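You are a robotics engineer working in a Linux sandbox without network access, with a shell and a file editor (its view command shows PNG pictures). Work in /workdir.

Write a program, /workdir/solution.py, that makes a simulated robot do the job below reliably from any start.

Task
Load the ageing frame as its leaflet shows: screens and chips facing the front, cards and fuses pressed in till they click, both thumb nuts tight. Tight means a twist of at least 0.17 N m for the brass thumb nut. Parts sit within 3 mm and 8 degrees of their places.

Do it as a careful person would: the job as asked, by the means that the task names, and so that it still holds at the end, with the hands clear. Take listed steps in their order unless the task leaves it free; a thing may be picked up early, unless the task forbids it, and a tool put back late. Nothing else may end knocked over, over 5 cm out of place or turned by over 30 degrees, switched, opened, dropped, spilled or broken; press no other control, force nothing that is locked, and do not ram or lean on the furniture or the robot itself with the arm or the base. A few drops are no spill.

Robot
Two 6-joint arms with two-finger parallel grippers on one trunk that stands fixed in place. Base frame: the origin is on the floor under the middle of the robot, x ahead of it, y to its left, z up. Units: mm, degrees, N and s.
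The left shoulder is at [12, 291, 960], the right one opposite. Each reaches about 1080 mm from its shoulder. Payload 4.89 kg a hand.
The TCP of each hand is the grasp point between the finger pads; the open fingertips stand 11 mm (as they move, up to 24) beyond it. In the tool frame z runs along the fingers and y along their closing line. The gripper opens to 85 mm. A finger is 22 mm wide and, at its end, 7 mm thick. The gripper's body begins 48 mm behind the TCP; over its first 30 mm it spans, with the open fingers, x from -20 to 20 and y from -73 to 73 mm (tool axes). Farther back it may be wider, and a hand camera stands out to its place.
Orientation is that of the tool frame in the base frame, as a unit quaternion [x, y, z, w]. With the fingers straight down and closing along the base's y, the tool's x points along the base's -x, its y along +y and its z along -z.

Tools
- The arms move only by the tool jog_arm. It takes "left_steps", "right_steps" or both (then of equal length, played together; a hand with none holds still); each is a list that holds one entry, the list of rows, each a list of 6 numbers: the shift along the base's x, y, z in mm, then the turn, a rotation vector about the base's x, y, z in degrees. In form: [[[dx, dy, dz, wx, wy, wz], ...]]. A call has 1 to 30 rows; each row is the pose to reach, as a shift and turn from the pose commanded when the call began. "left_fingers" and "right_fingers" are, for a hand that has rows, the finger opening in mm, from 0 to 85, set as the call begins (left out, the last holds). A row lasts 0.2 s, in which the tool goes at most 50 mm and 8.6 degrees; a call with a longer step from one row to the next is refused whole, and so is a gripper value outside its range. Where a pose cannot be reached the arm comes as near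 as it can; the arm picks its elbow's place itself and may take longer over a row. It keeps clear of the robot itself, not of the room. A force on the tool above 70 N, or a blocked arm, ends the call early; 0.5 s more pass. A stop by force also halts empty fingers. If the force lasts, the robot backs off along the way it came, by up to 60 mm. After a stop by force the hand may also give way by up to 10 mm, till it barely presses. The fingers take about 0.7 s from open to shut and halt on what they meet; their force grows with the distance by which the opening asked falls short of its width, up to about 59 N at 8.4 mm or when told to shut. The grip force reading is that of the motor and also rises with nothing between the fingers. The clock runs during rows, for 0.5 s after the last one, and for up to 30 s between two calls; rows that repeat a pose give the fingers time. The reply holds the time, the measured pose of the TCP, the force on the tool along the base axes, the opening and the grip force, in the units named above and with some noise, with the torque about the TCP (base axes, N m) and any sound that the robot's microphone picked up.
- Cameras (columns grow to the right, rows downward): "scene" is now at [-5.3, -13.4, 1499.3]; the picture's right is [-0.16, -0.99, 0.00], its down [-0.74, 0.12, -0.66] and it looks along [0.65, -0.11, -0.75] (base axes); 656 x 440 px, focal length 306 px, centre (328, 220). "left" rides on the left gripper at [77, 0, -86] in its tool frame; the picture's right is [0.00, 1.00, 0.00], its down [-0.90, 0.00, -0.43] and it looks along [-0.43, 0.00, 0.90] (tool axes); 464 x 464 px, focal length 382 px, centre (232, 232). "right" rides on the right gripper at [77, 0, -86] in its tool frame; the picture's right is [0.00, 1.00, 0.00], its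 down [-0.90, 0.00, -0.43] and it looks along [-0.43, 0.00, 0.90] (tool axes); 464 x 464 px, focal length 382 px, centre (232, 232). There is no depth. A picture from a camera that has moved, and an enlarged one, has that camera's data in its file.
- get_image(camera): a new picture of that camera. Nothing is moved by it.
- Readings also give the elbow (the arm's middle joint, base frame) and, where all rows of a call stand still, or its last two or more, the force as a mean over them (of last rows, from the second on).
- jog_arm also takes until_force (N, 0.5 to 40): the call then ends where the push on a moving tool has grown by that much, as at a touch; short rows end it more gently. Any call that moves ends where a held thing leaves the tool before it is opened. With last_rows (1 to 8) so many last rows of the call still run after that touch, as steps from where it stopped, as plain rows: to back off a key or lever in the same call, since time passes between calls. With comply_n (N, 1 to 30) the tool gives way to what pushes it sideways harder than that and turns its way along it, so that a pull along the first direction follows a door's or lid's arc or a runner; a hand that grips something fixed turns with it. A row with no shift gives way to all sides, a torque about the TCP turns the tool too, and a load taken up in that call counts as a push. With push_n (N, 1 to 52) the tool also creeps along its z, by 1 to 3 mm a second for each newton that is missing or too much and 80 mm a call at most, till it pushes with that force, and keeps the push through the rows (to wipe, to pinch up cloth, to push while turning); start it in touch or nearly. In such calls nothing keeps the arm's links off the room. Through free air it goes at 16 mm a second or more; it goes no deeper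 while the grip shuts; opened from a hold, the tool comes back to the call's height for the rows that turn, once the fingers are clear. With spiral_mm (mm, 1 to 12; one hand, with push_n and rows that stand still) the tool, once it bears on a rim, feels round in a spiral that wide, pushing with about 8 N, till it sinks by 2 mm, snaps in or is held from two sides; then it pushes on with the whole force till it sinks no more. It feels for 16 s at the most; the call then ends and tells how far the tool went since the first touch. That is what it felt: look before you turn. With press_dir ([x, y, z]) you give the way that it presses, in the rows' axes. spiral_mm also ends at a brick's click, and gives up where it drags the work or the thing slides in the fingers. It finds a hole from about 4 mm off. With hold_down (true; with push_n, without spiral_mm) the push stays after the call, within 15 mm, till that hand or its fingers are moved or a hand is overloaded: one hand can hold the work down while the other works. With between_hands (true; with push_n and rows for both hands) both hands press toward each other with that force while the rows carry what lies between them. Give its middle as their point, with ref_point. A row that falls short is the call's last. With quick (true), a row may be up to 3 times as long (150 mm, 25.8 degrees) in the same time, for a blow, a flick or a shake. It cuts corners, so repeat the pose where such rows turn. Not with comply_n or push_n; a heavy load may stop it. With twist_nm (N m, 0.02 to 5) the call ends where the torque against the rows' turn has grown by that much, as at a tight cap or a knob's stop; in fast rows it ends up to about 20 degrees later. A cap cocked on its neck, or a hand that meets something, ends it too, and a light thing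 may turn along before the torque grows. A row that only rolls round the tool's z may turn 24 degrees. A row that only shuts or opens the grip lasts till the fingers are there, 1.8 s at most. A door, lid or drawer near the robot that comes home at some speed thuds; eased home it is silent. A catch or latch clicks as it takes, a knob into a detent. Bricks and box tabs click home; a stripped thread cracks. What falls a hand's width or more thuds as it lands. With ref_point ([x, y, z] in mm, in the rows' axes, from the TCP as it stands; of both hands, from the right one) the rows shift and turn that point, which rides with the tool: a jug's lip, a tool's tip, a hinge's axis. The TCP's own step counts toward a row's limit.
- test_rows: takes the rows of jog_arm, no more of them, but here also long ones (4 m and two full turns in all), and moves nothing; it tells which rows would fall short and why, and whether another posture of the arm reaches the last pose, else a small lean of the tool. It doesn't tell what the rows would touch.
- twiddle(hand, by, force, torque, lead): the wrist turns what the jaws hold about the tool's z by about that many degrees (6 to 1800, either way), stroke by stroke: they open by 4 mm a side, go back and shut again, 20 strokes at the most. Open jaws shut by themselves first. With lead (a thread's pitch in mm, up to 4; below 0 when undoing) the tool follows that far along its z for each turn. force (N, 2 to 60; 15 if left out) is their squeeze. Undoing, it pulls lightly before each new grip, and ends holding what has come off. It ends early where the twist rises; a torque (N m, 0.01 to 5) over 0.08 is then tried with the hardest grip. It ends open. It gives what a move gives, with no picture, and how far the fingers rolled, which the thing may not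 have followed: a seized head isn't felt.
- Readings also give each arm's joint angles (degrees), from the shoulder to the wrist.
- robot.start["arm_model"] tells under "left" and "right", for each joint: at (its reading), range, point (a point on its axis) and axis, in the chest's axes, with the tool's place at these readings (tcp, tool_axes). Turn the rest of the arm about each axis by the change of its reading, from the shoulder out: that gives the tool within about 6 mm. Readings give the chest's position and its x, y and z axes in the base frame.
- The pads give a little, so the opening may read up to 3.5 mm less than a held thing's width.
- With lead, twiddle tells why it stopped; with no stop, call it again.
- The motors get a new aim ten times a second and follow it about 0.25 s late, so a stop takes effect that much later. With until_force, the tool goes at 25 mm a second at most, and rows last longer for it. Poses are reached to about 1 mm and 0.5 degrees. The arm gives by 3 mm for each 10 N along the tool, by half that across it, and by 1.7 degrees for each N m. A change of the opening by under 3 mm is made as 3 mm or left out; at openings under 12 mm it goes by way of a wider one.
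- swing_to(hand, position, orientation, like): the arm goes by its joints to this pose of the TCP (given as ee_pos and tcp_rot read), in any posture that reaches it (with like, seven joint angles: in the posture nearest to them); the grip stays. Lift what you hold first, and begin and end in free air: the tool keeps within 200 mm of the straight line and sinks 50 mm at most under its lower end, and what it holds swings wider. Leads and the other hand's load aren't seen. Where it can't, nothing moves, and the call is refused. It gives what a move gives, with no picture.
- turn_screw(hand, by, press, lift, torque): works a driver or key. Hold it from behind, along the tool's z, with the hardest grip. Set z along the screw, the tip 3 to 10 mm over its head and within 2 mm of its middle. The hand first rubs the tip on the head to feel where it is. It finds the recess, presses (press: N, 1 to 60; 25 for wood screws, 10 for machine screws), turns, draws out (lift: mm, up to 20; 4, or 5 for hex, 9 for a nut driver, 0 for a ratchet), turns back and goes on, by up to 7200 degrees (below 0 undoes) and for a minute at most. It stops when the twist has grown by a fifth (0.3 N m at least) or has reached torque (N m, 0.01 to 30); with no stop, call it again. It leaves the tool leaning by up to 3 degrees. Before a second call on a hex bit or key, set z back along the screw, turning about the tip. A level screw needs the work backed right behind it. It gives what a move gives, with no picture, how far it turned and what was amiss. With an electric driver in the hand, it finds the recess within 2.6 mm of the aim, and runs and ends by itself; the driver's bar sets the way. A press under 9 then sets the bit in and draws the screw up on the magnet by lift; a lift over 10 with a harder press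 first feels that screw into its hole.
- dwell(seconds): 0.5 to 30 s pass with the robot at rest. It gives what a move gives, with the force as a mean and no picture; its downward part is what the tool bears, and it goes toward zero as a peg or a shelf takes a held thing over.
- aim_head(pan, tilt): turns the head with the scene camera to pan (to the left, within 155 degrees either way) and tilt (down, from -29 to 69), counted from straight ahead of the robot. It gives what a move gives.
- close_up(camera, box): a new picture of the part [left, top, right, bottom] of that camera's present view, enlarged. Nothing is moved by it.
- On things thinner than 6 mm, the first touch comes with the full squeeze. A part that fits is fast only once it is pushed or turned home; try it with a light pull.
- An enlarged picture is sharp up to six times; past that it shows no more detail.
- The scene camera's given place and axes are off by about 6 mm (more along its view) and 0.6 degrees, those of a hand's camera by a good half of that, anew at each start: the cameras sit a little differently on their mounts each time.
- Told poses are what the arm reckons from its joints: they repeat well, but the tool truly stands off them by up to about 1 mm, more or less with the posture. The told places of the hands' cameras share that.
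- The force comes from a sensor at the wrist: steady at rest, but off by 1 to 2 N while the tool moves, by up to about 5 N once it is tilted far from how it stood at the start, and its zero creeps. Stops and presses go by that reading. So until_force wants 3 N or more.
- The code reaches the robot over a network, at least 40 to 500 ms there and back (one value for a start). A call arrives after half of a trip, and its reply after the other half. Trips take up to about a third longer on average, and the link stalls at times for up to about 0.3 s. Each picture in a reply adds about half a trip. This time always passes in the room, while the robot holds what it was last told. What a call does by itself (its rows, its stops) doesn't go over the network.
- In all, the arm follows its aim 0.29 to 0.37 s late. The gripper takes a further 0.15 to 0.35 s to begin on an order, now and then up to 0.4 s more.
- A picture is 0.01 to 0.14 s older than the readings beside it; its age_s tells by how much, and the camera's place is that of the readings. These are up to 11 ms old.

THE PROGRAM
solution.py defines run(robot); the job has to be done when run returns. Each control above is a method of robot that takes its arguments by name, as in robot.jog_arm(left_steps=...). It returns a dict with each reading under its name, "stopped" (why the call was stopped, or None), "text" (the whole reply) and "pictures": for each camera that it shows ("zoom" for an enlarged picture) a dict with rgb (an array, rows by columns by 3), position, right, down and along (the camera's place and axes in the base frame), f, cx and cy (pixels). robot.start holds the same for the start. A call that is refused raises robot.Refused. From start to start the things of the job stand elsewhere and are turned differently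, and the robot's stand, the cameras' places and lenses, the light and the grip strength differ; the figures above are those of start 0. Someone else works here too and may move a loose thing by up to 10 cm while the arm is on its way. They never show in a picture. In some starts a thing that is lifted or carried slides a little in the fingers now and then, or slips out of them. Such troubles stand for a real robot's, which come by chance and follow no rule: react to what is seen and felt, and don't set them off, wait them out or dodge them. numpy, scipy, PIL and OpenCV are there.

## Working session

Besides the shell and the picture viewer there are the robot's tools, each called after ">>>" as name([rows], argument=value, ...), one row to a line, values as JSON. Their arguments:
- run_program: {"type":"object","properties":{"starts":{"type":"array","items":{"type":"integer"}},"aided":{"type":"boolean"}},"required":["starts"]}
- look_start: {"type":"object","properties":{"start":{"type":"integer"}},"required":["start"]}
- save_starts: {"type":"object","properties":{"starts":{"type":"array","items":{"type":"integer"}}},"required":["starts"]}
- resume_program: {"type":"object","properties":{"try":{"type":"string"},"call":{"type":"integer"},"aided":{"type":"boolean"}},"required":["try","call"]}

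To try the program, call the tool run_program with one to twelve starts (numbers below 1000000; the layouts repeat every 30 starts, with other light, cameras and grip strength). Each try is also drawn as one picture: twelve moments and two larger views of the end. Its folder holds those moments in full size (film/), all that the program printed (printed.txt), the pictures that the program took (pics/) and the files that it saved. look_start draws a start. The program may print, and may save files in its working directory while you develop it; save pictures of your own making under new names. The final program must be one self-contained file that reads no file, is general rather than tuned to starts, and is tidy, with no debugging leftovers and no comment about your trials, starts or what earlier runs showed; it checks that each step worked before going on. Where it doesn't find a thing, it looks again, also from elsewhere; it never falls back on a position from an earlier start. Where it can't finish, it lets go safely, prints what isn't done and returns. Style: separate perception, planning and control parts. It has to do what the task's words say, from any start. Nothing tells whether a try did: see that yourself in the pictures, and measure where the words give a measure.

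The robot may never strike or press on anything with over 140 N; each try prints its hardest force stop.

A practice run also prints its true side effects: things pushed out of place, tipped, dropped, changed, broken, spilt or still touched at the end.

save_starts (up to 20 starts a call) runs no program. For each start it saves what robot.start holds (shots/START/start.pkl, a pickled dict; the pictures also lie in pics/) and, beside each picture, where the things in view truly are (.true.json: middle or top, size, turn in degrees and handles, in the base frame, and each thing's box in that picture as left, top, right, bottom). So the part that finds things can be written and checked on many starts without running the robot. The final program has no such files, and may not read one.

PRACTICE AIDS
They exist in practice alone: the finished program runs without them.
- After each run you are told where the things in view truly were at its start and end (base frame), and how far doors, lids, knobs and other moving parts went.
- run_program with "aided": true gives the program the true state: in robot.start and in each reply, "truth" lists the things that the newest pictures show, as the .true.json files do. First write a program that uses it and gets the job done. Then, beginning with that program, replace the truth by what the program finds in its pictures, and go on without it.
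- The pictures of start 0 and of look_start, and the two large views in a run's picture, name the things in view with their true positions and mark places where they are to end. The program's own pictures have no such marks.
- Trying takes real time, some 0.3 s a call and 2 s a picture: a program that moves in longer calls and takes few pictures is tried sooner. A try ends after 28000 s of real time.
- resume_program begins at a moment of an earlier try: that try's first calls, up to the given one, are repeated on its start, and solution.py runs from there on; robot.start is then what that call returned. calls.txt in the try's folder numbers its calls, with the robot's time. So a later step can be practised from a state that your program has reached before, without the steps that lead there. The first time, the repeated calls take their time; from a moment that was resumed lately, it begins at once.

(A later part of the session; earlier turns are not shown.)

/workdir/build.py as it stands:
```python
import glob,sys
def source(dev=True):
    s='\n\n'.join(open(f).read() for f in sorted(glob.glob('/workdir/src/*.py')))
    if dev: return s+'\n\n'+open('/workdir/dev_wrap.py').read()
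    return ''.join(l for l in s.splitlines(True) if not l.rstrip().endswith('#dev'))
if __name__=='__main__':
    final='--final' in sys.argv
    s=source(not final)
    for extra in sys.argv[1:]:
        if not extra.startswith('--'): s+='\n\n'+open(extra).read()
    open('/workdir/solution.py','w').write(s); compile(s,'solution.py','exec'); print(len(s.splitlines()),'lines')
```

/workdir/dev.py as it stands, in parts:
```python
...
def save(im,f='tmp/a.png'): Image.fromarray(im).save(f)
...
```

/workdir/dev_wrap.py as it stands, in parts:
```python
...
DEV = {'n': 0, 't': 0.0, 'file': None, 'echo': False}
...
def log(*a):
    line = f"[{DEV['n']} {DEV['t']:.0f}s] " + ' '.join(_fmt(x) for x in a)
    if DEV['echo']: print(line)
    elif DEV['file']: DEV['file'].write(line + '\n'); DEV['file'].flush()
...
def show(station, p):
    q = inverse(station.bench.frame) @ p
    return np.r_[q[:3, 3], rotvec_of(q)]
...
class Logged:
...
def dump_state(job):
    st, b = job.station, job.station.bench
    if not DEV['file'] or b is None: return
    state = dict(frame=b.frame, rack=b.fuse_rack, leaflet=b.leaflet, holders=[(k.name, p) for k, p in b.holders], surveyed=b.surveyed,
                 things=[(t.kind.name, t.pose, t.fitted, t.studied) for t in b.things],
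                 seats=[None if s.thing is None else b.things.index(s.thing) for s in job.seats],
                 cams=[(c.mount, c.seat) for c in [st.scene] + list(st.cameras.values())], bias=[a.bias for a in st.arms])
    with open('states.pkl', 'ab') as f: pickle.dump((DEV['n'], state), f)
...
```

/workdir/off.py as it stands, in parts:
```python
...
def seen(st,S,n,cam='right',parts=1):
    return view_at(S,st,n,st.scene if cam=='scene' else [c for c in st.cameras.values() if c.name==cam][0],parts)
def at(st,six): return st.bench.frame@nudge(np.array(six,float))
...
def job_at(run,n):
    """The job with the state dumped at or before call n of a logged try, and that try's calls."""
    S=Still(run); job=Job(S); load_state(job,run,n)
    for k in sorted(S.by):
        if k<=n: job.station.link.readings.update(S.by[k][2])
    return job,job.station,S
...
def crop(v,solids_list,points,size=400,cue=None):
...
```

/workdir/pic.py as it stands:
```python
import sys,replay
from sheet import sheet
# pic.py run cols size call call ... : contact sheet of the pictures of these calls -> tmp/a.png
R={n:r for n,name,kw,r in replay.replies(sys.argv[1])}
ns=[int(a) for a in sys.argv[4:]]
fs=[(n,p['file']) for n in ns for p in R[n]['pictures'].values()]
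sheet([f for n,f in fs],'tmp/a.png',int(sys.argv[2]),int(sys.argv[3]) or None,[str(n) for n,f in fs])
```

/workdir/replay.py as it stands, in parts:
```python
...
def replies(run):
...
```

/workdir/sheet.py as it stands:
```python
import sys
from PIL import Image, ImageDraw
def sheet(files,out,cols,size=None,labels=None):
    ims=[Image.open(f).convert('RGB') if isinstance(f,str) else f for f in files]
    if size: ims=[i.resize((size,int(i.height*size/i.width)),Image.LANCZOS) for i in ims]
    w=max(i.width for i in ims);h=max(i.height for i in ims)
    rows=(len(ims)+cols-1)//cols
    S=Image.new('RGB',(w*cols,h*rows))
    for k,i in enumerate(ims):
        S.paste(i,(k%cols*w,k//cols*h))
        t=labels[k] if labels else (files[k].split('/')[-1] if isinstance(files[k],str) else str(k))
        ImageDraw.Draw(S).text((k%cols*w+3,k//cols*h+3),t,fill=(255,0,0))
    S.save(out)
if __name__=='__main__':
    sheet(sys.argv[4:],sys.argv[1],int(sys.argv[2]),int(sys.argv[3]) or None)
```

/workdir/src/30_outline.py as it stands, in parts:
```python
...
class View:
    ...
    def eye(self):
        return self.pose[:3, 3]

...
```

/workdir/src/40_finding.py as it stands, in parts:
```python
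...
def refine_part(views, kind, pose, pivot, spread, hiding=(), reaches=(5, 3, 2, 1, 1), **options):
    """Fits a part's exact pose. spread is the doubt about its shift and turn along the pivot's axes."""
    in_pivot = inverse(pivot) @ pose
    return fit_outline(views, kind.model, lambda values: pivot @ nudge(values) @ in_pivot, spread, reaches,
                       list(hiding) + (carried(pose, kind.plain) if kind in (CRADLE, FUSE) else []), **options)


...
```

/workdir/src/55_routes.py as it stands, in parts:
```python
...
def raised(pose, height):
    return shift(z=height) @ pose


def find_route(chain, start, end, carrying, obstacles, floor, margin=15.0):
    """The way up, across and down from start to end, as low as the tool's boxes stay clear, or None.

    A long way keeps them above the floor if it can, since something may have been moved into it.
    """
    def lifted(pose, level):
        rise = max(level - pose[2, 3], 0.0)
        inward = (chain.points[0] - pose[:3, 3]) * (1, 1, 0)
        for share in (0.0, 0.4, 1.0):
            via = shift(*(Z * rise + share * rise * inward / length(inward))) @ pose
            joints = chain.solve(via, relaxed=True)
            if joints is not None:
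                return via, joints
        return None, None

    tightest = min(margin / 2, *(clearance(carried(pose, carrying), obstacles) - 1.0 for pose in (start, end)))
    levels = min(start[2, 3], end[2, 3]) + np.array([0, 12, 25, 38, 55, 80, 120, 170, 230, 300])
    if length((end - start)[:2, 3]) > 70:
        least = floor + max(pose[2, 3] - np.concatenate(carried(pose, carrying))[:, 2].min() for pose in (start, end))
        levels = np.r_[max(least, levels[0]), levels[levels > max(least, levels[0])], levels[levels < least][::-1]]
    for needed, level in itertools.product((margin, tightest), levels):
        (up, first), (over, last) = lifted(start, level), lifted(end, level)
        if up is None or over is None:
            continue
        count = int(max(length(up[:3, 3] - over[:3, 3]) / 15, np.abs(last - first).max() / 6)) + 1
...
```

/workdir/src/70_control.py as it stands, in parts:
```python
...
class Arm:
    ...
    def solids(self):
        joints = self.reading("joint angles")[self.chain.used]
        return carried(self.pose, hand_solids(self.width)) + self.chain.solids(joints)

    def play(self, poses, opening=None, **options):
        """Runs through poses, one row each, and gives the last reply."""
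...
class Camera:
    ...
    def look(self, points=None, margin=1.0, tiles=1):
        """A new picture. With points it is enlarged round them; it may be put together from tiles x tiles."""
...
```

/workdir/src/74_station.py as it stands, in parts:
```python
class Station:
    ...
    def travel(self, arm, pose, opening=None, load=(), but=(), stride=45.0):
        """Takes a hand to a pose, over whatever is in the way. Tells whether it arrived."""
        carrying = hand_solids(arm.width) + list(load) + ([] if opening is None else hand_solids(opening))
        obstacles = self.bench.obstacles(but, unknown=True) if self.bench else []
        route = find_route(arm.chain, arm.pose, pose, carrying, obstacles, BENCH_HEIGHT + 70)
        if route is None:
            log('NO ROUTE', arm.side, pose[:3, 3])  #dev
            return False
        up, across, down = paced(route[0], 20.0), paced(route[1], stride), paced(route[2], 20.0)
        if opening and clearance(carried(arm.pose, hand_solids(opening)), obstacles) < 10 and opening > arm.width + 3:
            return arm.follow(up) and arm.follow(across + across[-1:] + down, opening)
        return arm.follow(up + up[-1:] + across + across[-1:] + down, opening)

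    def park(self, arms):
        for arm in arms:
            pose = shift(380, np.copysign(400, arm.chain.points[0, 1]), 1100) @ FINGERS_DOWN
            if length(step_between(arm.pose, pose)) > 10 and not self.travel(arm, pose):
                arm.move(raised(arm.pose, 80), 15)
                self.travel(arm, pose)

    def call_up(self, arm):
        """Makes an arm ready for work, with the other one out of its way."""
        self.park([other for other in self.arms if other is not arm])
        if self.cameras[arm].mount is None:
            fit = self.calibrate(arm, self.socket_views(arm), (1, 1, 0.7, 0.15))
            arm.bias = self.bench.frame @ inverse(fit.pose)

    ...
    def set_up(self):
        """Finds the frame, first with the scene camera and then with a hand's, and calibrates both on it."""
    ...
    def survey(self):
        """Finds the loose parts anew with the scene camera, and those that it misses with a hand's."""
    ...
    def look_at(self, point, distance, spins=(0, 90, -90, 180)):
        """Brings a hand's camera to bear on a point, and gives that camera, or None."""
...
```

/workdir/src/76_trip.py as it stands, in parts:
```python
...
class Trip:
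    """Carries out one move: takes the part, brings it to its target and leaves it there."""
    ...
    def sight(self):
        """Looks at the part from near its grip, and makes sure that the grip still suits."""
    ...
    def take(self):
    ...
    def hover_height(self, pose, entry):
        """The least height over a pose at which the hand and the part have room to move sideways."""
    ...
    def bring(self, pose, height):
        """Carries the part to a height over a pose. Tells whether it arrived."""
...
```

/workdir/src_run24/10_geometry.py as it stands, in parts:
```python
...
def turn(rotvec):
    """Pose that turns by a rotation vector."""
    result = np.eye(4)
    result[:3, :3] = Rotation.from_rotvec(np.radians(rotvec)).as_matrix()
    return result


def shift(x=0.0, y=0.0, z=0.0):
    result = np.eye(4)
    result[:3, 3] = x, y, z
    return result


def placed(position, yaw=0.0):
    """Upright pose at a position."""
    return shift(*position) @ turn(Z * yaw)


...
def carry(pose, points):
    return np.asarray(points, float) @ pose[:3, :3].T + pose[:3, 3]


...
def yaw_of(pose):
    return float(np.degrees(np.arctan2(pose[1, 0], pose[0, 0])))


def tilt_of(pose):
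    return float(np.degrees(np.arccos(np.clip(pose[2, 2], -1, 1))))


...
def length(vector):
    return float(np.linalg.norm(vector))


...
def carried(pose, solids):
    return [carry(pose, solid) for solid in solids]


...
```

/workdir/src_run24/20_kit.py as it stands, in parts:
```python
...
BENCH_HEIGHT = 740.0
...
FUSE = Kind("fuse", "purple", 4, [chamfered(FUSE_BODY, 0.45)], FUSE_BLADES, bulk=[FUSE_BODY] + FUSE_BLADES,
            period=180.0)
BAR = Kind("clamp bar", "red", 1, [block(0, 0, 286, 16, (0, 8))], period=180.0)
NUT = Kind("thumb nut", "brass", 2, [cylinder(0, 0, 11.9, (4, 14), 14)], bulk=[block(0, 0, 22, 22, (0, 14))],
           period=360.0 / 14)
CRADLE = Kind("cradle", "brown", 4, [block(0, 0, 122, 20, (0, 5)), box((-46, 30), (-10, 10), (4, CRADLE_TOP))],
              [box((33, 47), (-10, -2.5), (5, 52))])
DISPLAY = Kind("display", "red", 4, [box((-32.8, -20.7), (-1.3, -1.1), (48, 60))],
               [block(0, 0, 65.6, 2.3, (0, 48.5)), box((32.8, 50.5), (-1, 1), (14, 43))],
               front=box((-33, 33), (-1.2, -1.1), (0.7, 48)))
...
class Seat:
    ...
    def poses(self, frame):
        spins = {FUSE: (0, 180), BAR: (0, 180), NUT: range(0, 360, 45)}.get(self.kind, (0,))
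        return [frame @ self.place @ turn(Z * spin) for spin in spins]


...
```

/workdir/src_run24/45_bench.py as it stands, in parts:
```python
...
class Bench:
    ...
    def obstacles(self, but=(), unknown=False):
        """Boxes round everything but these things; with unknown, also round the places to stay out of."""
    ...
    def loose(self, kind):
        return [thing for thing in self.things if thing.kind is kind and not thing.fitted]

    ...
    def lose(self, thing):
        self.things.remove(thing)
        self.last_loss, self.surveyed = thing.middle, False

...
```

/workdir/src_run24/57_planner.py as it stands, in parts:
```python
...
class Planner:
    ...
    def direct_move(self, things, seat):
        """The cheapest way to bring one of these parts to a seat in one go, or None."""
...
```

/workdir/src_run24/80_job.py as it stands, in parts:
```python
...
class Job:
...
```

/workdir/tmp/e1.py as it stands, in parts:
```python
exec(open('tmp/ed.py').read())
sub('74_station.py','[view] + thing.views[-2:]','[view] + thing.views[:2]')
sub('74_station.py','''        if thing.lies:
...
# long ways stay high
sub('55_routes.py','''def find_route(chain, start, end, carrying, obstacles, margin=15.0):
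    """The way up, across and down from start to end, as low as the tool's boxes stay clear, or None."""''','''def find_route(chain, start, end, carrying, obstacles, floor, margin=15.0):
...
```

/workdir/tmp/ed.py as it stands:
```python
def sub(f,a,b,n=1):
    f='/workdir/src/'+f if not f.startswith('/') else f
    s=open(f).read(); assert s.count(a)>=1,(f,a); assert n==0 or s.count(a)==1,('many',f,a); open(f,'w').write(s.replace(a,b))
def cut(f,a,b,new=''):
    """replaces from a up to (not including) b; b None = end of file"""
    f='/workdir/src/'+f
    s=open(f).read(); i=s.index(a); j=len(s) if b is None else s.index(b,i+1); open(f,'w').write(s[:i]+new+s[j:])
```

```bash
cd /workdir && sed -n '633,665p' runs/025_start13/log.txt | grep -v 'jog_arm\|settle' | cut -c1-230; grep -n 'facing cradle' runs/025_start13/log.txt | head -12; grep -n -A45 '^\[617 1656s\] MOVE' runs/025_start13/log.txt | tail -1 >/dev/null; sed -n '1085,1106p' runs/025_start13/log.txt | grep -v 'settle' | cut -c1-230; python3 pic.py 25:13 2 420 392 402 512 669
```

```text
[390 1119s] MOVE cradle 3 seat right ((-25, 0, 9), 180, 10, 4) 3.50 from [-272.27   15.23  -28.      0.01    0.      8.27]
[392 1126s] facing cradle -0.04 0.72 0.79
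[392 1126s] inspect cradle 0 [-271.48   15.13  -28.03   -0.01    0.01 -171.88] moved [  0.49  -0.63  -0.02  -0.01  -0.03 179.84] 0.79 175.00
[397 1141s] take 0.43 20.10 [ 0.02 -0.23  0.44] [-0.08 -0.38 -0.09]
[402 1152s]   as taken [ 0.01 -0.   -0.01  0.02 -0.07  0.09 -0.08  0.    0.08  0.08] 0.49 84.00 8.51
[402 1152s]   slid [ 0.08  0.    0.07  0.06 -0.73  0.07 -0.1   0.    0.06  0.03] 0.50 84.00 9.75
[402 1152s] in hand [ 0.01 -0.   -0.01  0.02 -0.07  0.09 -0.08  0.    0.08  0.08] 0.49 84.00 truth (([-10.3   0.6  -0.8], 0, 0, (784.00, 836.00)))
[404 1158s] above [ 68.03 -68.87  15.85  -0.13   0.07  -0.15]
[406 1161s] contact [ 67.96 -68.8    9.15  -0.13   0.07  -0.15]
[408 1164s] opening {} [ 67.96 -68.8    9.15  -0.13   0.07  -0.15]
[410 1183s] opening {spiral_mm:2.50} [ 67.64 -70.44   9.18   0.01   0.    -0.03]
[411 1185s] deeper [ 67.58 -70.5    8.96   0.03   0.26  -0.03]
30:[27 55s] facing cradle 0.77 0.71 0.66
32:[27 55s] facing cradle -1.13 1.00 0.89
34:[27 55s] facing cradle -0.80 0.97 0.85
36:[27 55s] facing cradle -0.92 1.00 0.79
568:[348 1031s] facing cradle -1.24 1.00 0.84
598:[368 1076s] facing cradle -1.05 1.00 0.86
635:[392 1126s] facing cradle -0.04 0.72 0.79
814:[499 1416s] facing cradle 1.03 0.67 0.70
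830:[508 1440s] facing cradle -1.04 0.67 0.67
846:[517 1458s] facing cradle -0.74 0.74 0.61
1024:[620 1664s] facing cradle -0.08 0.75 0.78
1118:[685 1802s] facing cradle -1.17 1.00 0.86
[657 1738s]   slid [ 0.01  0.   -0.86  0.21  1.19  0.07 -0.23 -0.   -0.02 -0.  ] 0.57 86.00 11.15
[657 1738s] in hand [ 0.02  0.   -0.03  0.31  0.04  0.02 -0.21  0.    0.04  0.06] 0.55 86.00 truth (([8.  0.  2.1], 5, 2, (782.00, 845.00)))
[658 1743s]   > jog_arm r 3 {} [ 699.7 -228.2  814.5] F [-0.1  0.  -0.4] M [0.   0.02 0.  ] w 20.10 g 46.40 
[659 1744s]   > jog_arm r 3 {} [ 699.7 -228.   813.7] F [ 0.1 -0.4 -0.3] M [0.08 0.05 0.  ] w 20.10 g 46.70 
[660 1746s]   > jog_arm r 3 {} [ 698.8 -228.1  813.3] F [ 0.2 -0.1  0. ] M [0.03 0.07 0.02] w 20.10 g 47.00 
[660 1746s] above [ 67.59 -69.66  15.55   0.06   0.12   0.02]
[661 1747s]   > jog_arm r 2 {until_force:4} [ 699.1 -227.9  808.3] F [-0.1  0.  -0.4] M [0.02 0.02 0.01] w 20.10 g 47.10 
[662 1749s]   > jog_arm r 14 {until_force:4} [ 700.  -228.3  801.8] F [ 0.9 -1.1  0.3] M [0.   0.06 0.  ] w 20.10 g 46.70 stopped in row 9 (right hand): touch
[662 1749s] contact [ 68.66 -68.99   4.12  -0.    -0.03   0.02]
[663 1752s]   > jog_arm r 8 {until_force:8} [ 700.1 -228.3  799.2] F [ 0.7 -0.7  0.6] M [0.03 0.09 0.02] w 20.10 g 46.70 stopped in row 8 (right hand): touch
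[663 1752s] deeper [ 69.04 -68.93   1.82   0.01  -0.65  -0.02]
[665 1752s]   as taken [ 0.01  0.    0.01  0.21  0.06  0.02 -0.22  0.   -0.06 -0.06] 0.52 85.00 6.61
[665 1752s]   slid [-0.25  0.   -0.09  0.2   1.48  0.08 -0.26 -0.   -0.02 -0.03] 0.57 86.00 9.88
[665 1752s] in hand [ 0.01  0.    0.01  0.21  0.06  0.02 -0.22  0.   -0.06 -0.06] 0.52 85.00 truth (([ 7.  -0.2  3.1], 5, 1, (768.00, 831.00)))
[665 1752s] lies at [ 0.82 -0.68  1.84 -0.35 -0.66 -0.01]
[666 1757s]   > jog_arm r 1 {right_fingers:28.00} [ 699.3 -228.3  799.1] F [ 0.  -0.3 -0.2] M [0.05 0.03 0.01] w 27.60 g 0.10 
[667 1759s]   > jog_arm r 6 {} [ 699.7 -227.4  824.1] F [ 0.2 -0.8 -0.4] M [0.11 0.06 0.  ] w 27.60 g 0.10 
[668 1761s]   > jog_arm r 6 {right_fingers:85.00} [ 692.  -220.7  850.8] F [ 0.1 -0.2 -0.3] M [0.03 0.03 0.  ] w 85.20 g 0.10 
[669 1761s] seated [ 69.2  -69.33   1.22   0.42  -1.31   0.19] 0.50 (([ 75.67 -69.13  30.97], (768.00, 831.00), -45.00, 5))
```

View /workdir/tmp/a.png

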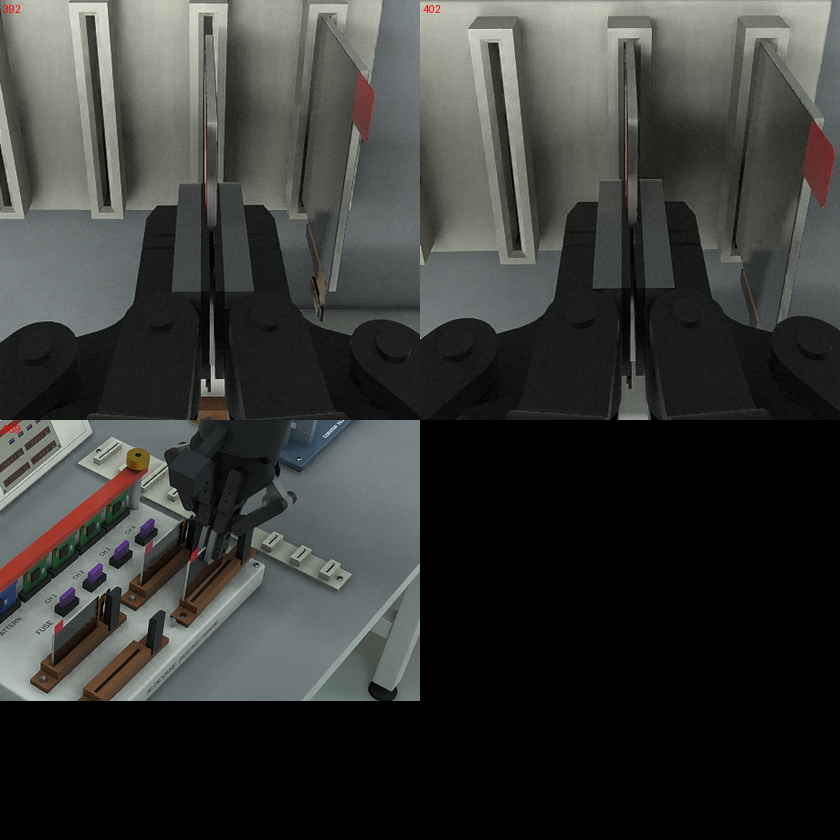

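```bash
cd /workdir && cat replay.py | head -40; ls runs/025_start13/pics | wc -l; ls runs/025_start13/pics | sed -n '1,3p;500,504p'; python3 - <<'EOF'
import sys; sys.path.insert(0,'/workdir')
import replay
R=replay.replies('25:13')
for n,name,kw,r in R:
    if n in (27,392,402,512,669,2000): print(n,name,[p['file'] for p in r['pictures'].values()])
EOF
```

```text
"""Offline access to a logged try: replies with pictures, and a robot that replays them."""
import pickle,glob,json,numpy as np
from PIL import Image
def replies(run):
    r,_,s=str(run).partition(':'); run=glob.glob(f'/workdir/runs/{int(r):03d}_start{s or "*"}')[0]
    out=[]
    with open(run+'/replies.pkl','rb') as f:
        while True:
            try: out.append(pickle.load(f))
            except Exception: break
    files=sorted(glob.glob(run+'/pics/*.png'))
    n=sum(len(r['pictures']) for _,name,_,r in out[1:])
    it=iter(files[len(files)-n:] if n else [])
    for k,(_,name,kw,r) in enumerate(out):
        for cam,p in r['pictures'].items():
            p['file']=f'{run}/pics/000_{cam}.png' if k==0 else next(it)
    return out
def picture(p):
    p=dict(p); p['rgb']=np.array(Image.open(p['file']).convert('RGB')); return p
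def full(r):
    r=dict(r); r['pictures']={k:picture(p) for k,p in r['pictures'].items()}; return r
class Ended(BaseException): pass
class Replay:
    class Refused(Exception): pass
    def __init__(s,run,stop=None):
        s.log=replies(run); s.start=full(s.log[0][3]); s.k=0; s.stop=stop; s.dev={}
    def __getattr__(s,name):
        def call(**kw):
            s.k+=1
            if s.k>=len(s.log) or s.log[s.k][1]!=name or (s.stop and s.log[s.k][0]>s.stop): raise Ended(s.k,name)
            s.dev['n']=s.log[s.k][0]
            return full(s.log[s.k][3])
        return call
1526
000_left.json
000_left.png
000_right.json
1673_zoom.png
1674_zoom.json
1674_zoom.png
1676_zoom.json
1676_zoom.png
27 close_up ['/workdir/runs/025_start13/pics/034_zoom.png']
392 close_up ['/workdir/runs/025_start13/pics/1190_zoom.png']
402 close_up ['/workdir/runs/025_start13/pics/1198_zoom.png']
512 jog_arm []
669 close_up ['/workdir/runs/025_start13/pics/1382_zoom.png']
2000 jog_arm []
```

```bash
cd /workdir && sed -i "s|files=sorted(glob.glob(run+'/pics/\*.png'))|files=sorted(glob.glob(run+'/pics/*.png'),key=lambda f:(int(f.split('/')[-1].split('_')[0]),f))|" replay.py && python3 pic.py 25:13 2 420 392 402 499 669
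```

```text
(no output)
```

View /workdir/tmp/a.png

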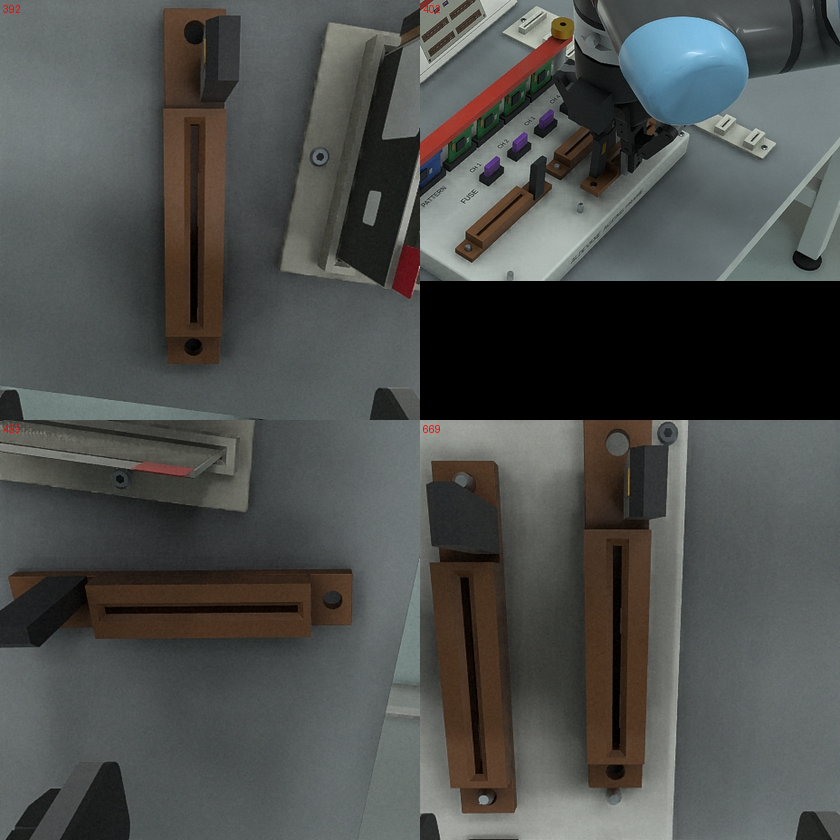

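```bash
cd /workdir && sed -n '355,400p;815,882p' runs/025_start4/log.txt | grep -v 'settle\|as taken\|  slid\|jog_arm r [0-9]* {} \|frame as' | cut -c1-215; python3 pic.py 25:4 4 300 222 224 227 235 489 497 519 521
```

```text
[221 422s] seated [56.56 23.11  0.54  0.16 -0.01  0.06] 1.00 (([56.67 23.26 11.37], (769.00, 789.00), -45.00, 0))
[222 431s]   > jog_arm r 11 {right_fingers:85.00} [ 630.7 -429.6  837.2] F [0.  0.8 0. ] M [-0.08  0.01  0.01] w 84.90 g 0.10 
[223 431s] facing fuse -2.15 0.81 0.81
[223 431s] inspect fuse 0 [ 191.53 -172.73  -25.32   12.23  121.06  120.59] moved [-0.04  0.46  0.08 -0.43 -0.06 -0.52] 0.81 123.00
[224 435s]   > jog_arm r 17 {right_fingers:85.00} [ 631.4 -442.   836.6] F [-0.5  0.3 -0.5] M [-0.03 -0.06  0.01] w 84.90 g 0.00 
[225 435s] facing fuse -1.60 1.00 1.00
[225 435s] facing fuse -2.30 0.88 0.88
[225 435s] inspect fuse 1 [ 190.78 -172.95  -20.22   14.6   130.96  116.19] moved [-0.68  0.38  5.18 -1.43  7.61  2.11] 0.88 317.00
[225 435s] MOVE fuse 4 (rest, [200.2  -36.89 -23.3    0.     0.   179.95]) right ((0, -1.80, 14.50), -90, -40, 3) 16.46 from [ 190.78 -172.95  -20.22   14.6   130.96  116.19]
[226 444s]   > jog_arm r 13 {right_fingers:85.00} [ 687.9 -402.9  795.3] F [ 0.3 -0.3 -1.2] M [-0.1   0.12  0.04] w 84.90 g 0.00 
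[227 444s] facing fuse 1.12 0.71 0.79
[227 444s] facing fuse 3.25 0.80 0.81
[227 444s] inspect fuse 2 [ 190.85 -172.49  -23.86   14.94  120.85  127.15] moved [ 0.38  0.27 -3.65  6.57 -7.17 -0.19] 0.81 393.00
[228 448s]   > jog_arm r 7 {right_fingers:25.00} [ 649.  -430.8  797.5] F [ 0.5 -0.3 -1. ] M [-0.06  0.11  0.03] w 24.80 g 0.10 
[231 452s]   > jog_arm r 6 {until_force:4} [ 647.9 -430.1  773.2] F [ 0.4 -0.1 -1. ] M [-0.09  0.1   0.06] w 24.80 g 0.10 
[232 455s]   > jog_arm r 9 {until_force:4} [ 647.4 -429.4  766.5] F [ 0.5 -0.6 -0.3] M [-0.1   0.14  0.04] w 24.80 g 0.30 stopped in row 9 (right hand): touch
[233 457s]   > jog_arm r 1 {right_fingers:0.00} [ 647.3 -429.5  766.6] F [ 0.4 -1.4 -0.3] M [-0.08  0.14  0.  ] w 18.90 g 79.70 
[233 457s] take -0.38 18.90 [-0.04 -0.04 -0.47] [0.12 0.15 0.07]
[237 465s] in hand [ 0.16 -0.    0.13  0.    0.14 -0.    0.    0.02 -0.01  0.  ] 0.74 34.00 truth (([ 0.6 -0.1  1. ], 21, 0, (759.00, 779.00)))
[240 473s] above [200.03 -37.32  -8.73   0.19  -0.44 179.82]
[241 474s]   > jog_arm r 2 {until_force:4} [ 713.1 -368.4  778.5] F [-1.2  0.4  0.2] M [ 0.   -0.06 -0.12] w 18.90 g 79.90 
[242 476s]   > jog_arm r 12 {until_force:4} [ 713.5 -368.4  776. ] F [-1.2  0.4  0.5] M [ 0.06 -0.11 -0.13] w 18.90 g 79.50 stopped in row 7 (right hand): touch
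[242 476s] contact [200.13 -36.64 -17.03   0.13  -0.85 179.96]
[243 477s]   > jog_arm r 4 {push_n:10, press_dir:(0, 0, -1)} [ 713.5 -368.5  776. ] F [-2.2  0.6  8.9] M [ 0.29 -0.2  -0.08] w 18.90 g 79.50 
[244 479s]   > jog_arm r 4 {push_n:2, press_dir:(0, 0, -1)} [ 713.6 -368.4  776.2] F [-1.3  0.7  2.6] M [ 0.09 -0.1  -0.11] w 18.90 g 80.00 
[244 479s] opening {} [200.34 -36.73 -16.96  -0.18  -0.29 179.84]
[245 488s]   > jog_arm r 4 {push_n:10, press_dir:(0, 0, -1), spiral_mm:2.50} [ 716.2 -366.6  772.6] F [-0.3  1.8  1.3] M [-0.02 -0.08 -0.14] w 18.90 g 79.50 the right tool went since the first touch: [3.0, 1.8, -3.6
[245 488s] opening {spiral_mm:2.50} [200.95 -33.17 -20.17  -0.16  -1.89 179.71]
[246 490s]   > jog_arm r 7 {until_force:8} [ 716.2 -366.6  772.6] F [-0.3  1.5  1.2] M [-0.02 -0.1  -0.14] w 18.90 g 80.10 stopped in row 6 (right hand): touch
[246 490s] deeper [200.95 -33.17 -20.17  -0.16  -1.89 179.71]
[480 986s] above [ 200.05  -36.76   -7.58    0.13    0.19 -179.78]
[481 988s]   > jog_arm r 3 {until_force:4} [ 715.9 -365.6  778.7] F [-0.5  0.3  0.9] M [-0.03  0.04 -0.07] w 19.20 g 79.20 stops so far: 1, the hardest at 70 N
[482 990s]   > jog_arm r 12 {until_force:4} [ 715.6 -366.2  772. ] F [-1.1  0.3  0.5] M [-0.04 -0.06 -0.12] w 19.20 g 78.90 stops so far: 1, the hardest at 70 N | stopped in row 10 (right hand): touch
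[482 990s] contact [ 200.05  -37.32  -21.58    0.13    0.19 -179.78]
[483 992s]   > jog_arm r 5 {until_force:8} [ 715.6 -366.3  772. ] F [-0.6  0.5  0.8] M [ 0.06 -0.05 -0.09] w 19.20 g 79.80 stops so far: 1, the hardest at 70 N | stopped in row 5 (right hand): touch
[483 992s] deeper [ 200.12  -37.39  -21.58    0.13    0.19 -179.78]
[485 992s] in hand [-0.01  0.    0.02  0.    0.02 -0.    0.    0.    0.03 -0.01] 0.81 31.00 truth (([ 0.6 -2.7  6.4], 159, 0, (752.00, 772.00)))
[485 992s] lies at [-0.4  -0.28  1.7   0.01 -0.13  0.27]
[486 997s]   > jog_arm r 1 {right_fingers:25.00} [ 715.5 -366.3  772. ] F [-0.9  0.4  0.1] M [ 0.01 -0.06 -0.1 ] w 25.70 g 0.10 stops so far: 1, the hardest at 70 N
[487 999s] MOVE fuse 4 seat right ((0, 0, 14), 180, 0, 4) 0.24 from [ 200.12  -37.38  -21.6     0.13    0.16 -179.78]
[488 1003s]   > jog_arm r 19 {right_fingers:85.00} [ 728.9 -352.9  834.7] F [ 0.1  0.4 -0.7] M [-0.04  0.01 -0.01] w 85.20 g 0.10 stops so far: 1, the hardest at 70 N
[489 1003s] inspect fuse 0 [ 199.54  -38.22  -21.61    0.14    0.15 -179.91] moved [-1.01 -0.19 -0.01 -0.01  0.01 -0.13] 0.99 145.00
[490 1007s]   > jog_arm r 6 {right_fingers:13.00} [ 727.1 -354.   809.5] F [ 0.2  0.1 -0.8] M [0.   0.02 0.01] w 13.30 g 0.10 stops so far: 1, the hardest at 70 N
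[492 1010s]   > jog_arm r 7 {until_force:4} [ 727.7 -353.5  785.4] F [-0.3  0.3 -0.8] M [-0.03 -0.04  0.01] w 13.30 g 0.20 stops so far: 1, the hardest at 70 N
[493 1012s]   > jog_arm r 6 {until_force:4} [ 727.5 -353.6  779.4] F [-0.2  0.1  0. ] M [-0.01 -0.03  0.  ] w 13.30 g 0.20 stops so far: 1, the hardest at 70 N
[494 1014s]   > jog_arm r 1 {right_fingers:0.00} [ 727.5 -353.6  779.4] F [-0.4  0.  -0.2] M [ 0.01 -0.05  0.01] w 5.30 g 77.10 stops so far: 1, the hardest at 70 N
[494 1014s] take -0.12 5.30 [ 0.1   0.02 -0.12] [-0.16  0.06  0.26]
[498 1019s] in hand [ 0.16  0.    0.11 -0.    0.02  0.    0.    0.02  0.01 -0.01] 0.95 20.00 truth (([-0.6 -0.4  5.9], 180, 0, (789.00, 808.00)))
[499 1022s] above [  99.74   22.15   15.48   -0.07   -0.16 -179.91]
[500 1023s]   > jog_arm r 2 {until_force:4} [ 699.8 -240.3  811. ] F [ 0.   0.5 -0.3] M [-0.06  0.    0.02] w 5.30 g 77.00 stops so far: 1, the hardest at 70 N
[501 1026s]   > jog_arm r 13 {until_force:4} [ 700.2 -240.   803.4] F [-0.6  0.  -0.1] M [ 0.01 -0.09  0.01] w 5.30 g 77.80 stops so far: 1, the hardest at 70 N | stopped in row 11 (right hand): touch
[501 1026s] contact [  99.67   22.64    2.28   -0.07   -0.16 -179.91]
[502 1029s]   > jog_arm r 16 {until_force:12} [ 700.2 -240.   803.4] F [-0.4  0.   0.7] M [ 0.   -0.06  0.  ] w 5.30 g 77.30 stops so far: 1, the hardest at 70 N | stopped in row 9 (right hand): touch
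[502 1029s] push 12 [  99.67   22.64    2.28   -0.07   -0.16 -179.91]
[503 1031s]   > jog_arm r 12 {until_force:26} [ 700.2 -240.   803.4] F [-0.3 -0.1  2.2] M [0.01 0.   0.  ] w 5.30 g 76.40 stops so far: 1, the hardest at 70 N | stopped in row 9 (right hand): touch
[503 1031s] push 26 [  99.67   22.64    2.28   -0.07   -0.16 -179.91]
[504 1034s]   > jog_arm r 11 {until_force:40} [ 700.3 -240.   803.4] F [-1.5  0.7  3.4] M [-0.1   0.03  0.  ] w 5.30 g 77.20 stops so far: 1, the hardest at 70 N | stopped in row 10 (right hand): touch
[504 1034s] push 40 [  99.62   22.66    2.28   -0.4    -0.3  -179.91]
[504 1034s] eased [  99.62   22.66    2.28   -0.4    -0.3  -179.91]
[506 1034s] in hand [-0.05 -0.   -0.02  0.   -0.   -0.   -0.   -0.01  0.01 -0.02] 0.90 20.00 truth (([-0.8 -0.6  6.5], 180, 0, (776.00, 795.00)))
[506 1034s] lies at [-0.75 -0.01  1.9   0.04  0.32  0.09]
[507 1038s]   > jog_arm r 1 {right_fingers:13.00} [ 700.2 -240.3  802.3] F [-0.3  0.4  0. ] M [-0.04 -0.03  0.01] w 12.70 g 0.10 stops so far: 1, the hardest at 70 N
[510 1043s]   > jog_arm r 4 {right_fingers:85.00} [ 700.8 -240.4  856.7] F [0.2 0.  0. ] M [ 0.01  0.05 -0.01] w 85.20 g 0.00 stops so far: 1, the hardest at 70 N
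[511 1043s] seated [ 100.76   22.63    0.69    0.33   -0.17 -179.92] 0.97 (([100.51  23.27  17.37], (776.00, 795.00), -45.00, 180))
[512 1049s]   > jog_arm r 17 {right_fingers:0.00} [ 701.  -240.3  831.3] F [-0.7  0.1 -0.5] M [-0.01 -0.1   0.02] w 0.00 g 63.60 stops so far: 1, the hardest at 70 N
[514 1053s]   > jog_arm r 12 {until_force:5} [ 701.3 -239.9  818.1] F [0.2 0.5 1. ] M [-0.06  0.01  0.02] w 0.00 g 69.30 stops so far: 1, the hardest at 70 N | stopped in row 9 (right hand): touch
[515 1056s]   > jog_arm r 14 {until_force:26} [ 701.5 -239.6  817.9] F [-1.1  0.8  3.3] M [-0.01  0.03  0.01] w 0.00 g 69.20 stops so far: 1, the hardest at 70 N | stopped in row 11 (right hand): touch
[516 1058s]   > jog_arm r 12 {until_force:40} [ 704.5 -236.8  817.6] F [-0.6  2.5  5.5] M [ 0.07  0.14 -0.01] w 0.00 g 70.10 stops so far: 1, the hardest at 70 N | stopped in row 11 (right hand): touch
[517 1061s]   > jog_arm r 12 {until_force:40} [ 703.8 -237.9  799.2] F [-8.2 -0.4 28.9] M [-0.16  0.36  0.01] w 0.00 g 63.70 stops so far: 1, the hardest at 70 N
[518 1063s]   > jog_arm r 4 {push_n:2, press_dir:(0, 0, -1)} [ 703.7 -237.9  799.3] F [-1.5  0.5  3.6] M [-0.06  0.    0.01] w 0.00 g 63.80 stops so far: 1, the hardest at 70 N
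[518 1063s] pressed home False -11.83
[519 1065s] MISHAP fuse 4 it doesn't sit right
[519 1065s] MOVE fuse 4 seat right ((0, 0, 14), 0, 0, 4) 1.47 from [ 100.76   22.63    0.69    0.33   -0.17 -179.92]
[520 1070s]   > jog_arm r 18 {right_fingers:85.00} [ 700.8 -240.6  856.6] F [-0.1  0.9 -1.1] M [-0.13 -0.02  0.01] w 84.90 g 0.00 stops so far: 1, the hardest at 70 N
[521 1070s] inspect fuse 0 [ 100.76   22.63    0.69    0.33   -0.17 -179.92] moved [ 0.  0.  0. -0.  0.  0.] 0.00 145.00
[525 1070s] facing fuse 2.57 0.92 0.93
[525 1070s] found fuse [114.59  46.     2.6 ] -76.79 90.17 score 0.85 0.93
[525 1070s] MISHAP fuse 4 it isn't there any more
[526 1083s]   > jog_arm r 28 {right_fingers:85.00} [ 720.5 -227.6  865. ] F [-1.1  0.3 -0.7] M [-0.02 -0.16  0.  ] w 84.90 g 0.10 stops so far: 1, the hardest at 70 N
```

View /workdir/tmp/a.png

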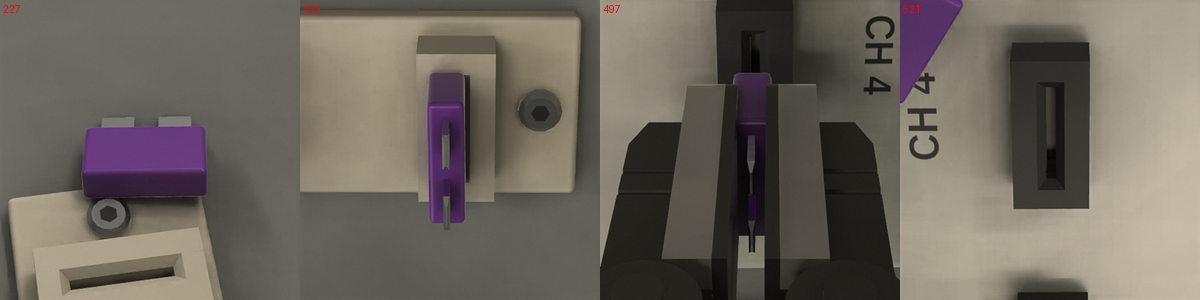

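```bash
cd /workdir && cat > tmp/t22.py <<'EOF'
exec(open('off.py').read())
job,st,S=job_at('25:4',221)
b=st.bench; t=[t for t in b.loose(FUSE)][0]
print([x for x in S.by[225][2]['truth'] if 'fuse' in x['name']])
V=[seen(st,S,n) for n in (223,225,227)]
hid=b.obstacles([t])
rows=[]
for six in ([190.78,-172.95,-20.22,14.6,130.96,116.19],[190.85,-172.49,-23.86,14.94,120.85,127.15]):
    p=at(st,six); print(tilt_of(p),carry(p,FUSE.middle))
    rows.append(np.hstack([crop(v,[(carried(p,FUSE.bulk),(0,255,0))],np.concatenate(carried(p,FUSE.bulk)),330) for v in V]))
from PIL import Image
Image.fromarray(np.vstack(rows)).save('tmp/a.png')
for a in range(-40,41,10):
    q=p@shift(*FUSE.middle)@turn(X*a)@shift(*-FUSE.middle)
    for vs in (V[:2],V):
        f=refine_part(vs,FUSE,q,placed(carry(q,FUSE.middle),yaw_of(q)),(5,5,3,10,10,8),hid)
        print(a,len(vs),round(tilt_of(f.pose),1),carry(f.pose,FUSE.middle),round(f.support,2),round(f.merit,1),end=' | ')
    print()
EOF
python3 tmp/t22.py
```

```text
[{'name': 'purple blade fuse', 'centre': [634.0, -437.0, 744.0], 'size': [19.0, 5.0, 19.0], 'yaw': 125.0, 'tilt': 66, 'foot_top_z': [737.0, 751.0]}, {'name': 'purple blade fuse', 'centre': [608.0, -147.0, 779.0], 'size': [19.0, 5.0, 19.0], 'yaw': -45.0, 'tilt': 0, 'foot_top_z': [769.0, 788.0]}, {'name': 'purple blade fuse', 'centre': [639.0, -178.0, 779.0], 'size': [19.0, 5.0, 19.0], 'yaw': -45.0, 'tilt': 0, 'foot_top_z': [769.0, 788.0]}, {'name': 'purple blade fuse', 'centre': [670.0, -209.0, 779.0], 'size': [19.0, 5.0, 19.0], 'yaw': -45.0, 'tilt': 0, 'foot_top_z': [769.0, 789.0]}]
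97.09896053138061 [ 636.55 -435.1   745.8 ]
87.4586241251049 [ 637.02 -434.8   744.35]
-40 2 60.5 [ 636.54 -435.    745.7 ] 1.0 189.4 | -40 3 67.3 [ 636.7  -435.08  745.24] 0.99 262.9 | 
-30 2 61.4 [ 636.54 -434.99  745.7 ] 1.0 193.2 | -30 3 67.6 [ 636.7  -435.07  745.24] 1.0 269.1 | 
-20 2 68.5 [ 636.53 -435.01  745.56] 1.0 195.7 | -20 3 67.8 [ 636.7  -435.06  745.25] 1.0 258.1 | 
-10 2 69.1 [ 636.54 -435.01  745.56] 1.0 177.5 | -10 3 68.2 [ 636.7  -435.06  745.25] 1.0 251.1 | 
0 2 70.4 [ 636.54 -435.01  745.53] 1.0 171.3 | 0 3 68.6 [ 636.7  -435.06  745.25] 1.0 246.3 | 
10 2 96.6 [ 636.61 -435.    745.57] 0.86 124.0 | 10 3 87.7 [ 637.02 -434.79  744.33] 0.81 150.0 | 
20 2 98.6 [ 636.59 -435.01  745.69] 0.85 118.4 | 20 3 93.4 [ 637.07 -434.73  744.25] 0.86 150.0 | 
30 2 100.5 [ 636.58 -435.02  745.78] 0.85 110.2 | 30 3 97.0 [ 637.11 -434.7   744.24] 0.85 139.0 | 
40 2 104.4 [ 636.57 -435.09  746.21] 0.84 97.8 | 40 3 107.9 [ 636.98 -434.86  743.93] 0.75 104.5 | 
```

View /workdir/tmp/a.png

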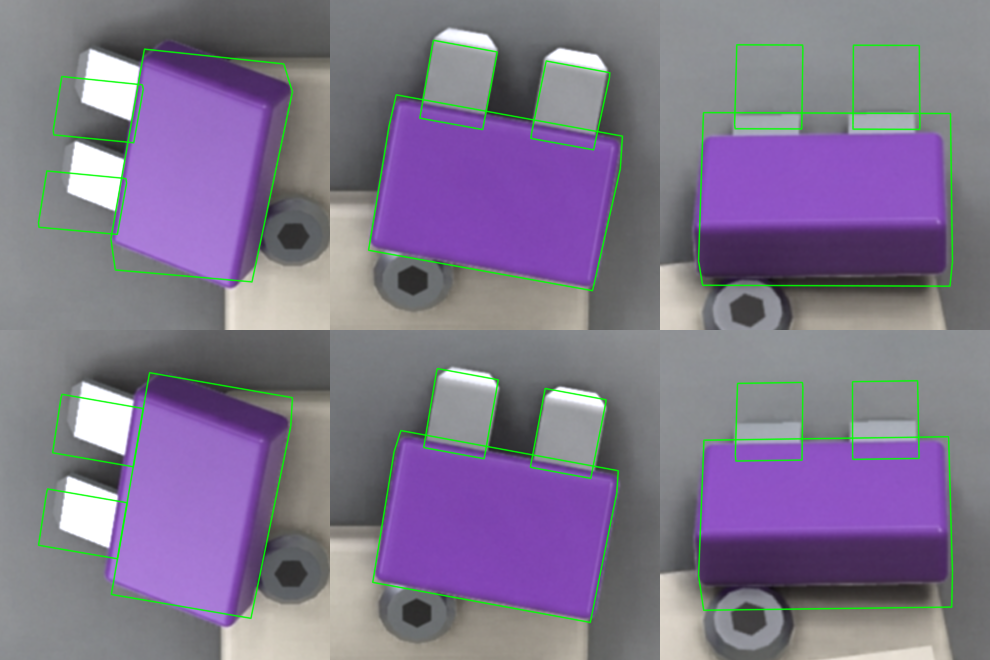

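```bash
cd /workdir && cat > tmp/e2.py <<'EOF'
exec(open('tmp/ed.py').read())
sub('55_routes.py','np.array([0, 12, 25, 38, 55, 80, 120, 170, 230, 300])','np.r_[0:121:12, 145, 180, 230, 300]')
sub('74_station.py','route = find_route(arm.chain, arm.pose, pose, carrying, obstacles, BENCH_HEIGHT + 70)','route = find_route(arm.chain, arm.pose, pose, carrying, obstacles, BENCH_HEIGHT + (0 if load else 70))')
sub('74_station.py','"""Takes a hand to a pose, over whatever is in the way. Tells whether it arrived."""','"""Takes a hand to a pose, over whatever is in the way; a load is carried low. Tells whether it arrived."""')
sub('55_routes.py','A long way keeps them above the floor if it can, since something may have been moved into it.','A long way keeps them above the floor if it can, since something may have been moved onto it.')
EOF
python3 tmp/e2.py && cat > tmp/drop.py <<'EOF'
class Dropped(Exception): pass
def drop_one(job, rng, seat, thing):
    st = job.station
    move = st.planner.direct_move([thing], seat)
    if move is None: return False
    trip = Trip(st, move); arm = move.arm
    st.call_up(arm); trip.sight(); trip.take()
    follow = arm.follow
    def cutting(poses, opening=None):
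        k = int(rng.integers(1, max(min(len(poses) - 3, 13), 2)))
        arm.play(poses[:k]); arm.play(poses[k:k + 3] + poses[k + 2:k + 3] * 3, arm.width + 9)
        log('DROP', thing.kind.name, k, show(st, trip.part))
        raise Dropped
    arm.follow = cutting
    try: trip.bring(move.target, trip.hover_height(move.target, seat.entry))
    except Dropped: pass
    del arm.follow
    thing.pose = trip.part; st.bench.lose(thing)
    arm.move(raised(arm.pose, 40), 10)
    return True
def run(robot):
    robot = Logged(robot); job = Job(robot); st = job.station
    rng = np.random.default_rng(int(robot.start['pictures']['scene']['rgb'].astype(int).sum()))
    st.set_up(); st.survey(); b = st.bench; cases = []
    names = [rng.choice(['pattern', 'driver', 'driver', 'driver']), 'display', 'cradle', 'thumb', rng.choice(['fuse', 'fuse', 'clamp'])]
    for name in rng.permutation(names):
        seats = [s for s in job.seats if s.name.startswith(name)]; seat = seats[rng.integers(len(seats))]
        things = [t for t in b.loose(seat.kind) if not t.lies]
        if not things: continue
        thing = things[rng.integers(len(things))]
        try:
            if not drop_one(job, rng, seat, thing): continue
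        except Mishap as m:
            log('MISHAP', m); continue
        st.park(st.arms); dump_state(job); n0 = DEV['n']
        st.scene.look(carry(b.ground, b.AREA), tiles=2); ns = DEV['n']
        word = seat.kind.name.split()[-1]; colour = seat.kind.name.split()[0]
        T = [t for t in st.link.readings['truth'] if word in t['name'] and (word != 'card' or colour in t['name'])]
        st.scene.look(); T = [t for t in st.link.readings['truth'] if word in t['name'] and (word != 'card' or colour in t['name'])]
        def apart(t): return min([length(np.array(t['centre']) - np.concatenate(k.solids()).mean(0)) for k in b.things if k.kind is seat.kind] + [999])
        if not T: log('NOT SEEN'); continue
        t = max(T, key=apart); spot = np.array(t['centre']) + rng.normal(0, 5, 3); views = []
        for spin in (0, 90, 180, -90):
            cam = st.look_at(spot, 330 if seat.kind is BAR else 230, (spin,))
            if cam:
                r = {BAR: 170, CRADLE: 85, DISPLAY: 75, FUSE: 35, NUT: 35}.get(seat.kind, 55)
                cam.look(spot + r * np.r_[np.eye(3), -np.eye(3)]); views.append((DEV['n'], cam.name))
        dump_state(job)
        cases.append(dict(kind=seat.kind.name, state=DEV['n'], scene=ns, views=views, truth=t, spot=spot, loss=b.last_loss))
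        pickle.dump(cases, open('cases.pkl', 'wb'))
EOF
python3 build.py tmp/drop.py
```

```text
2287 lines
```

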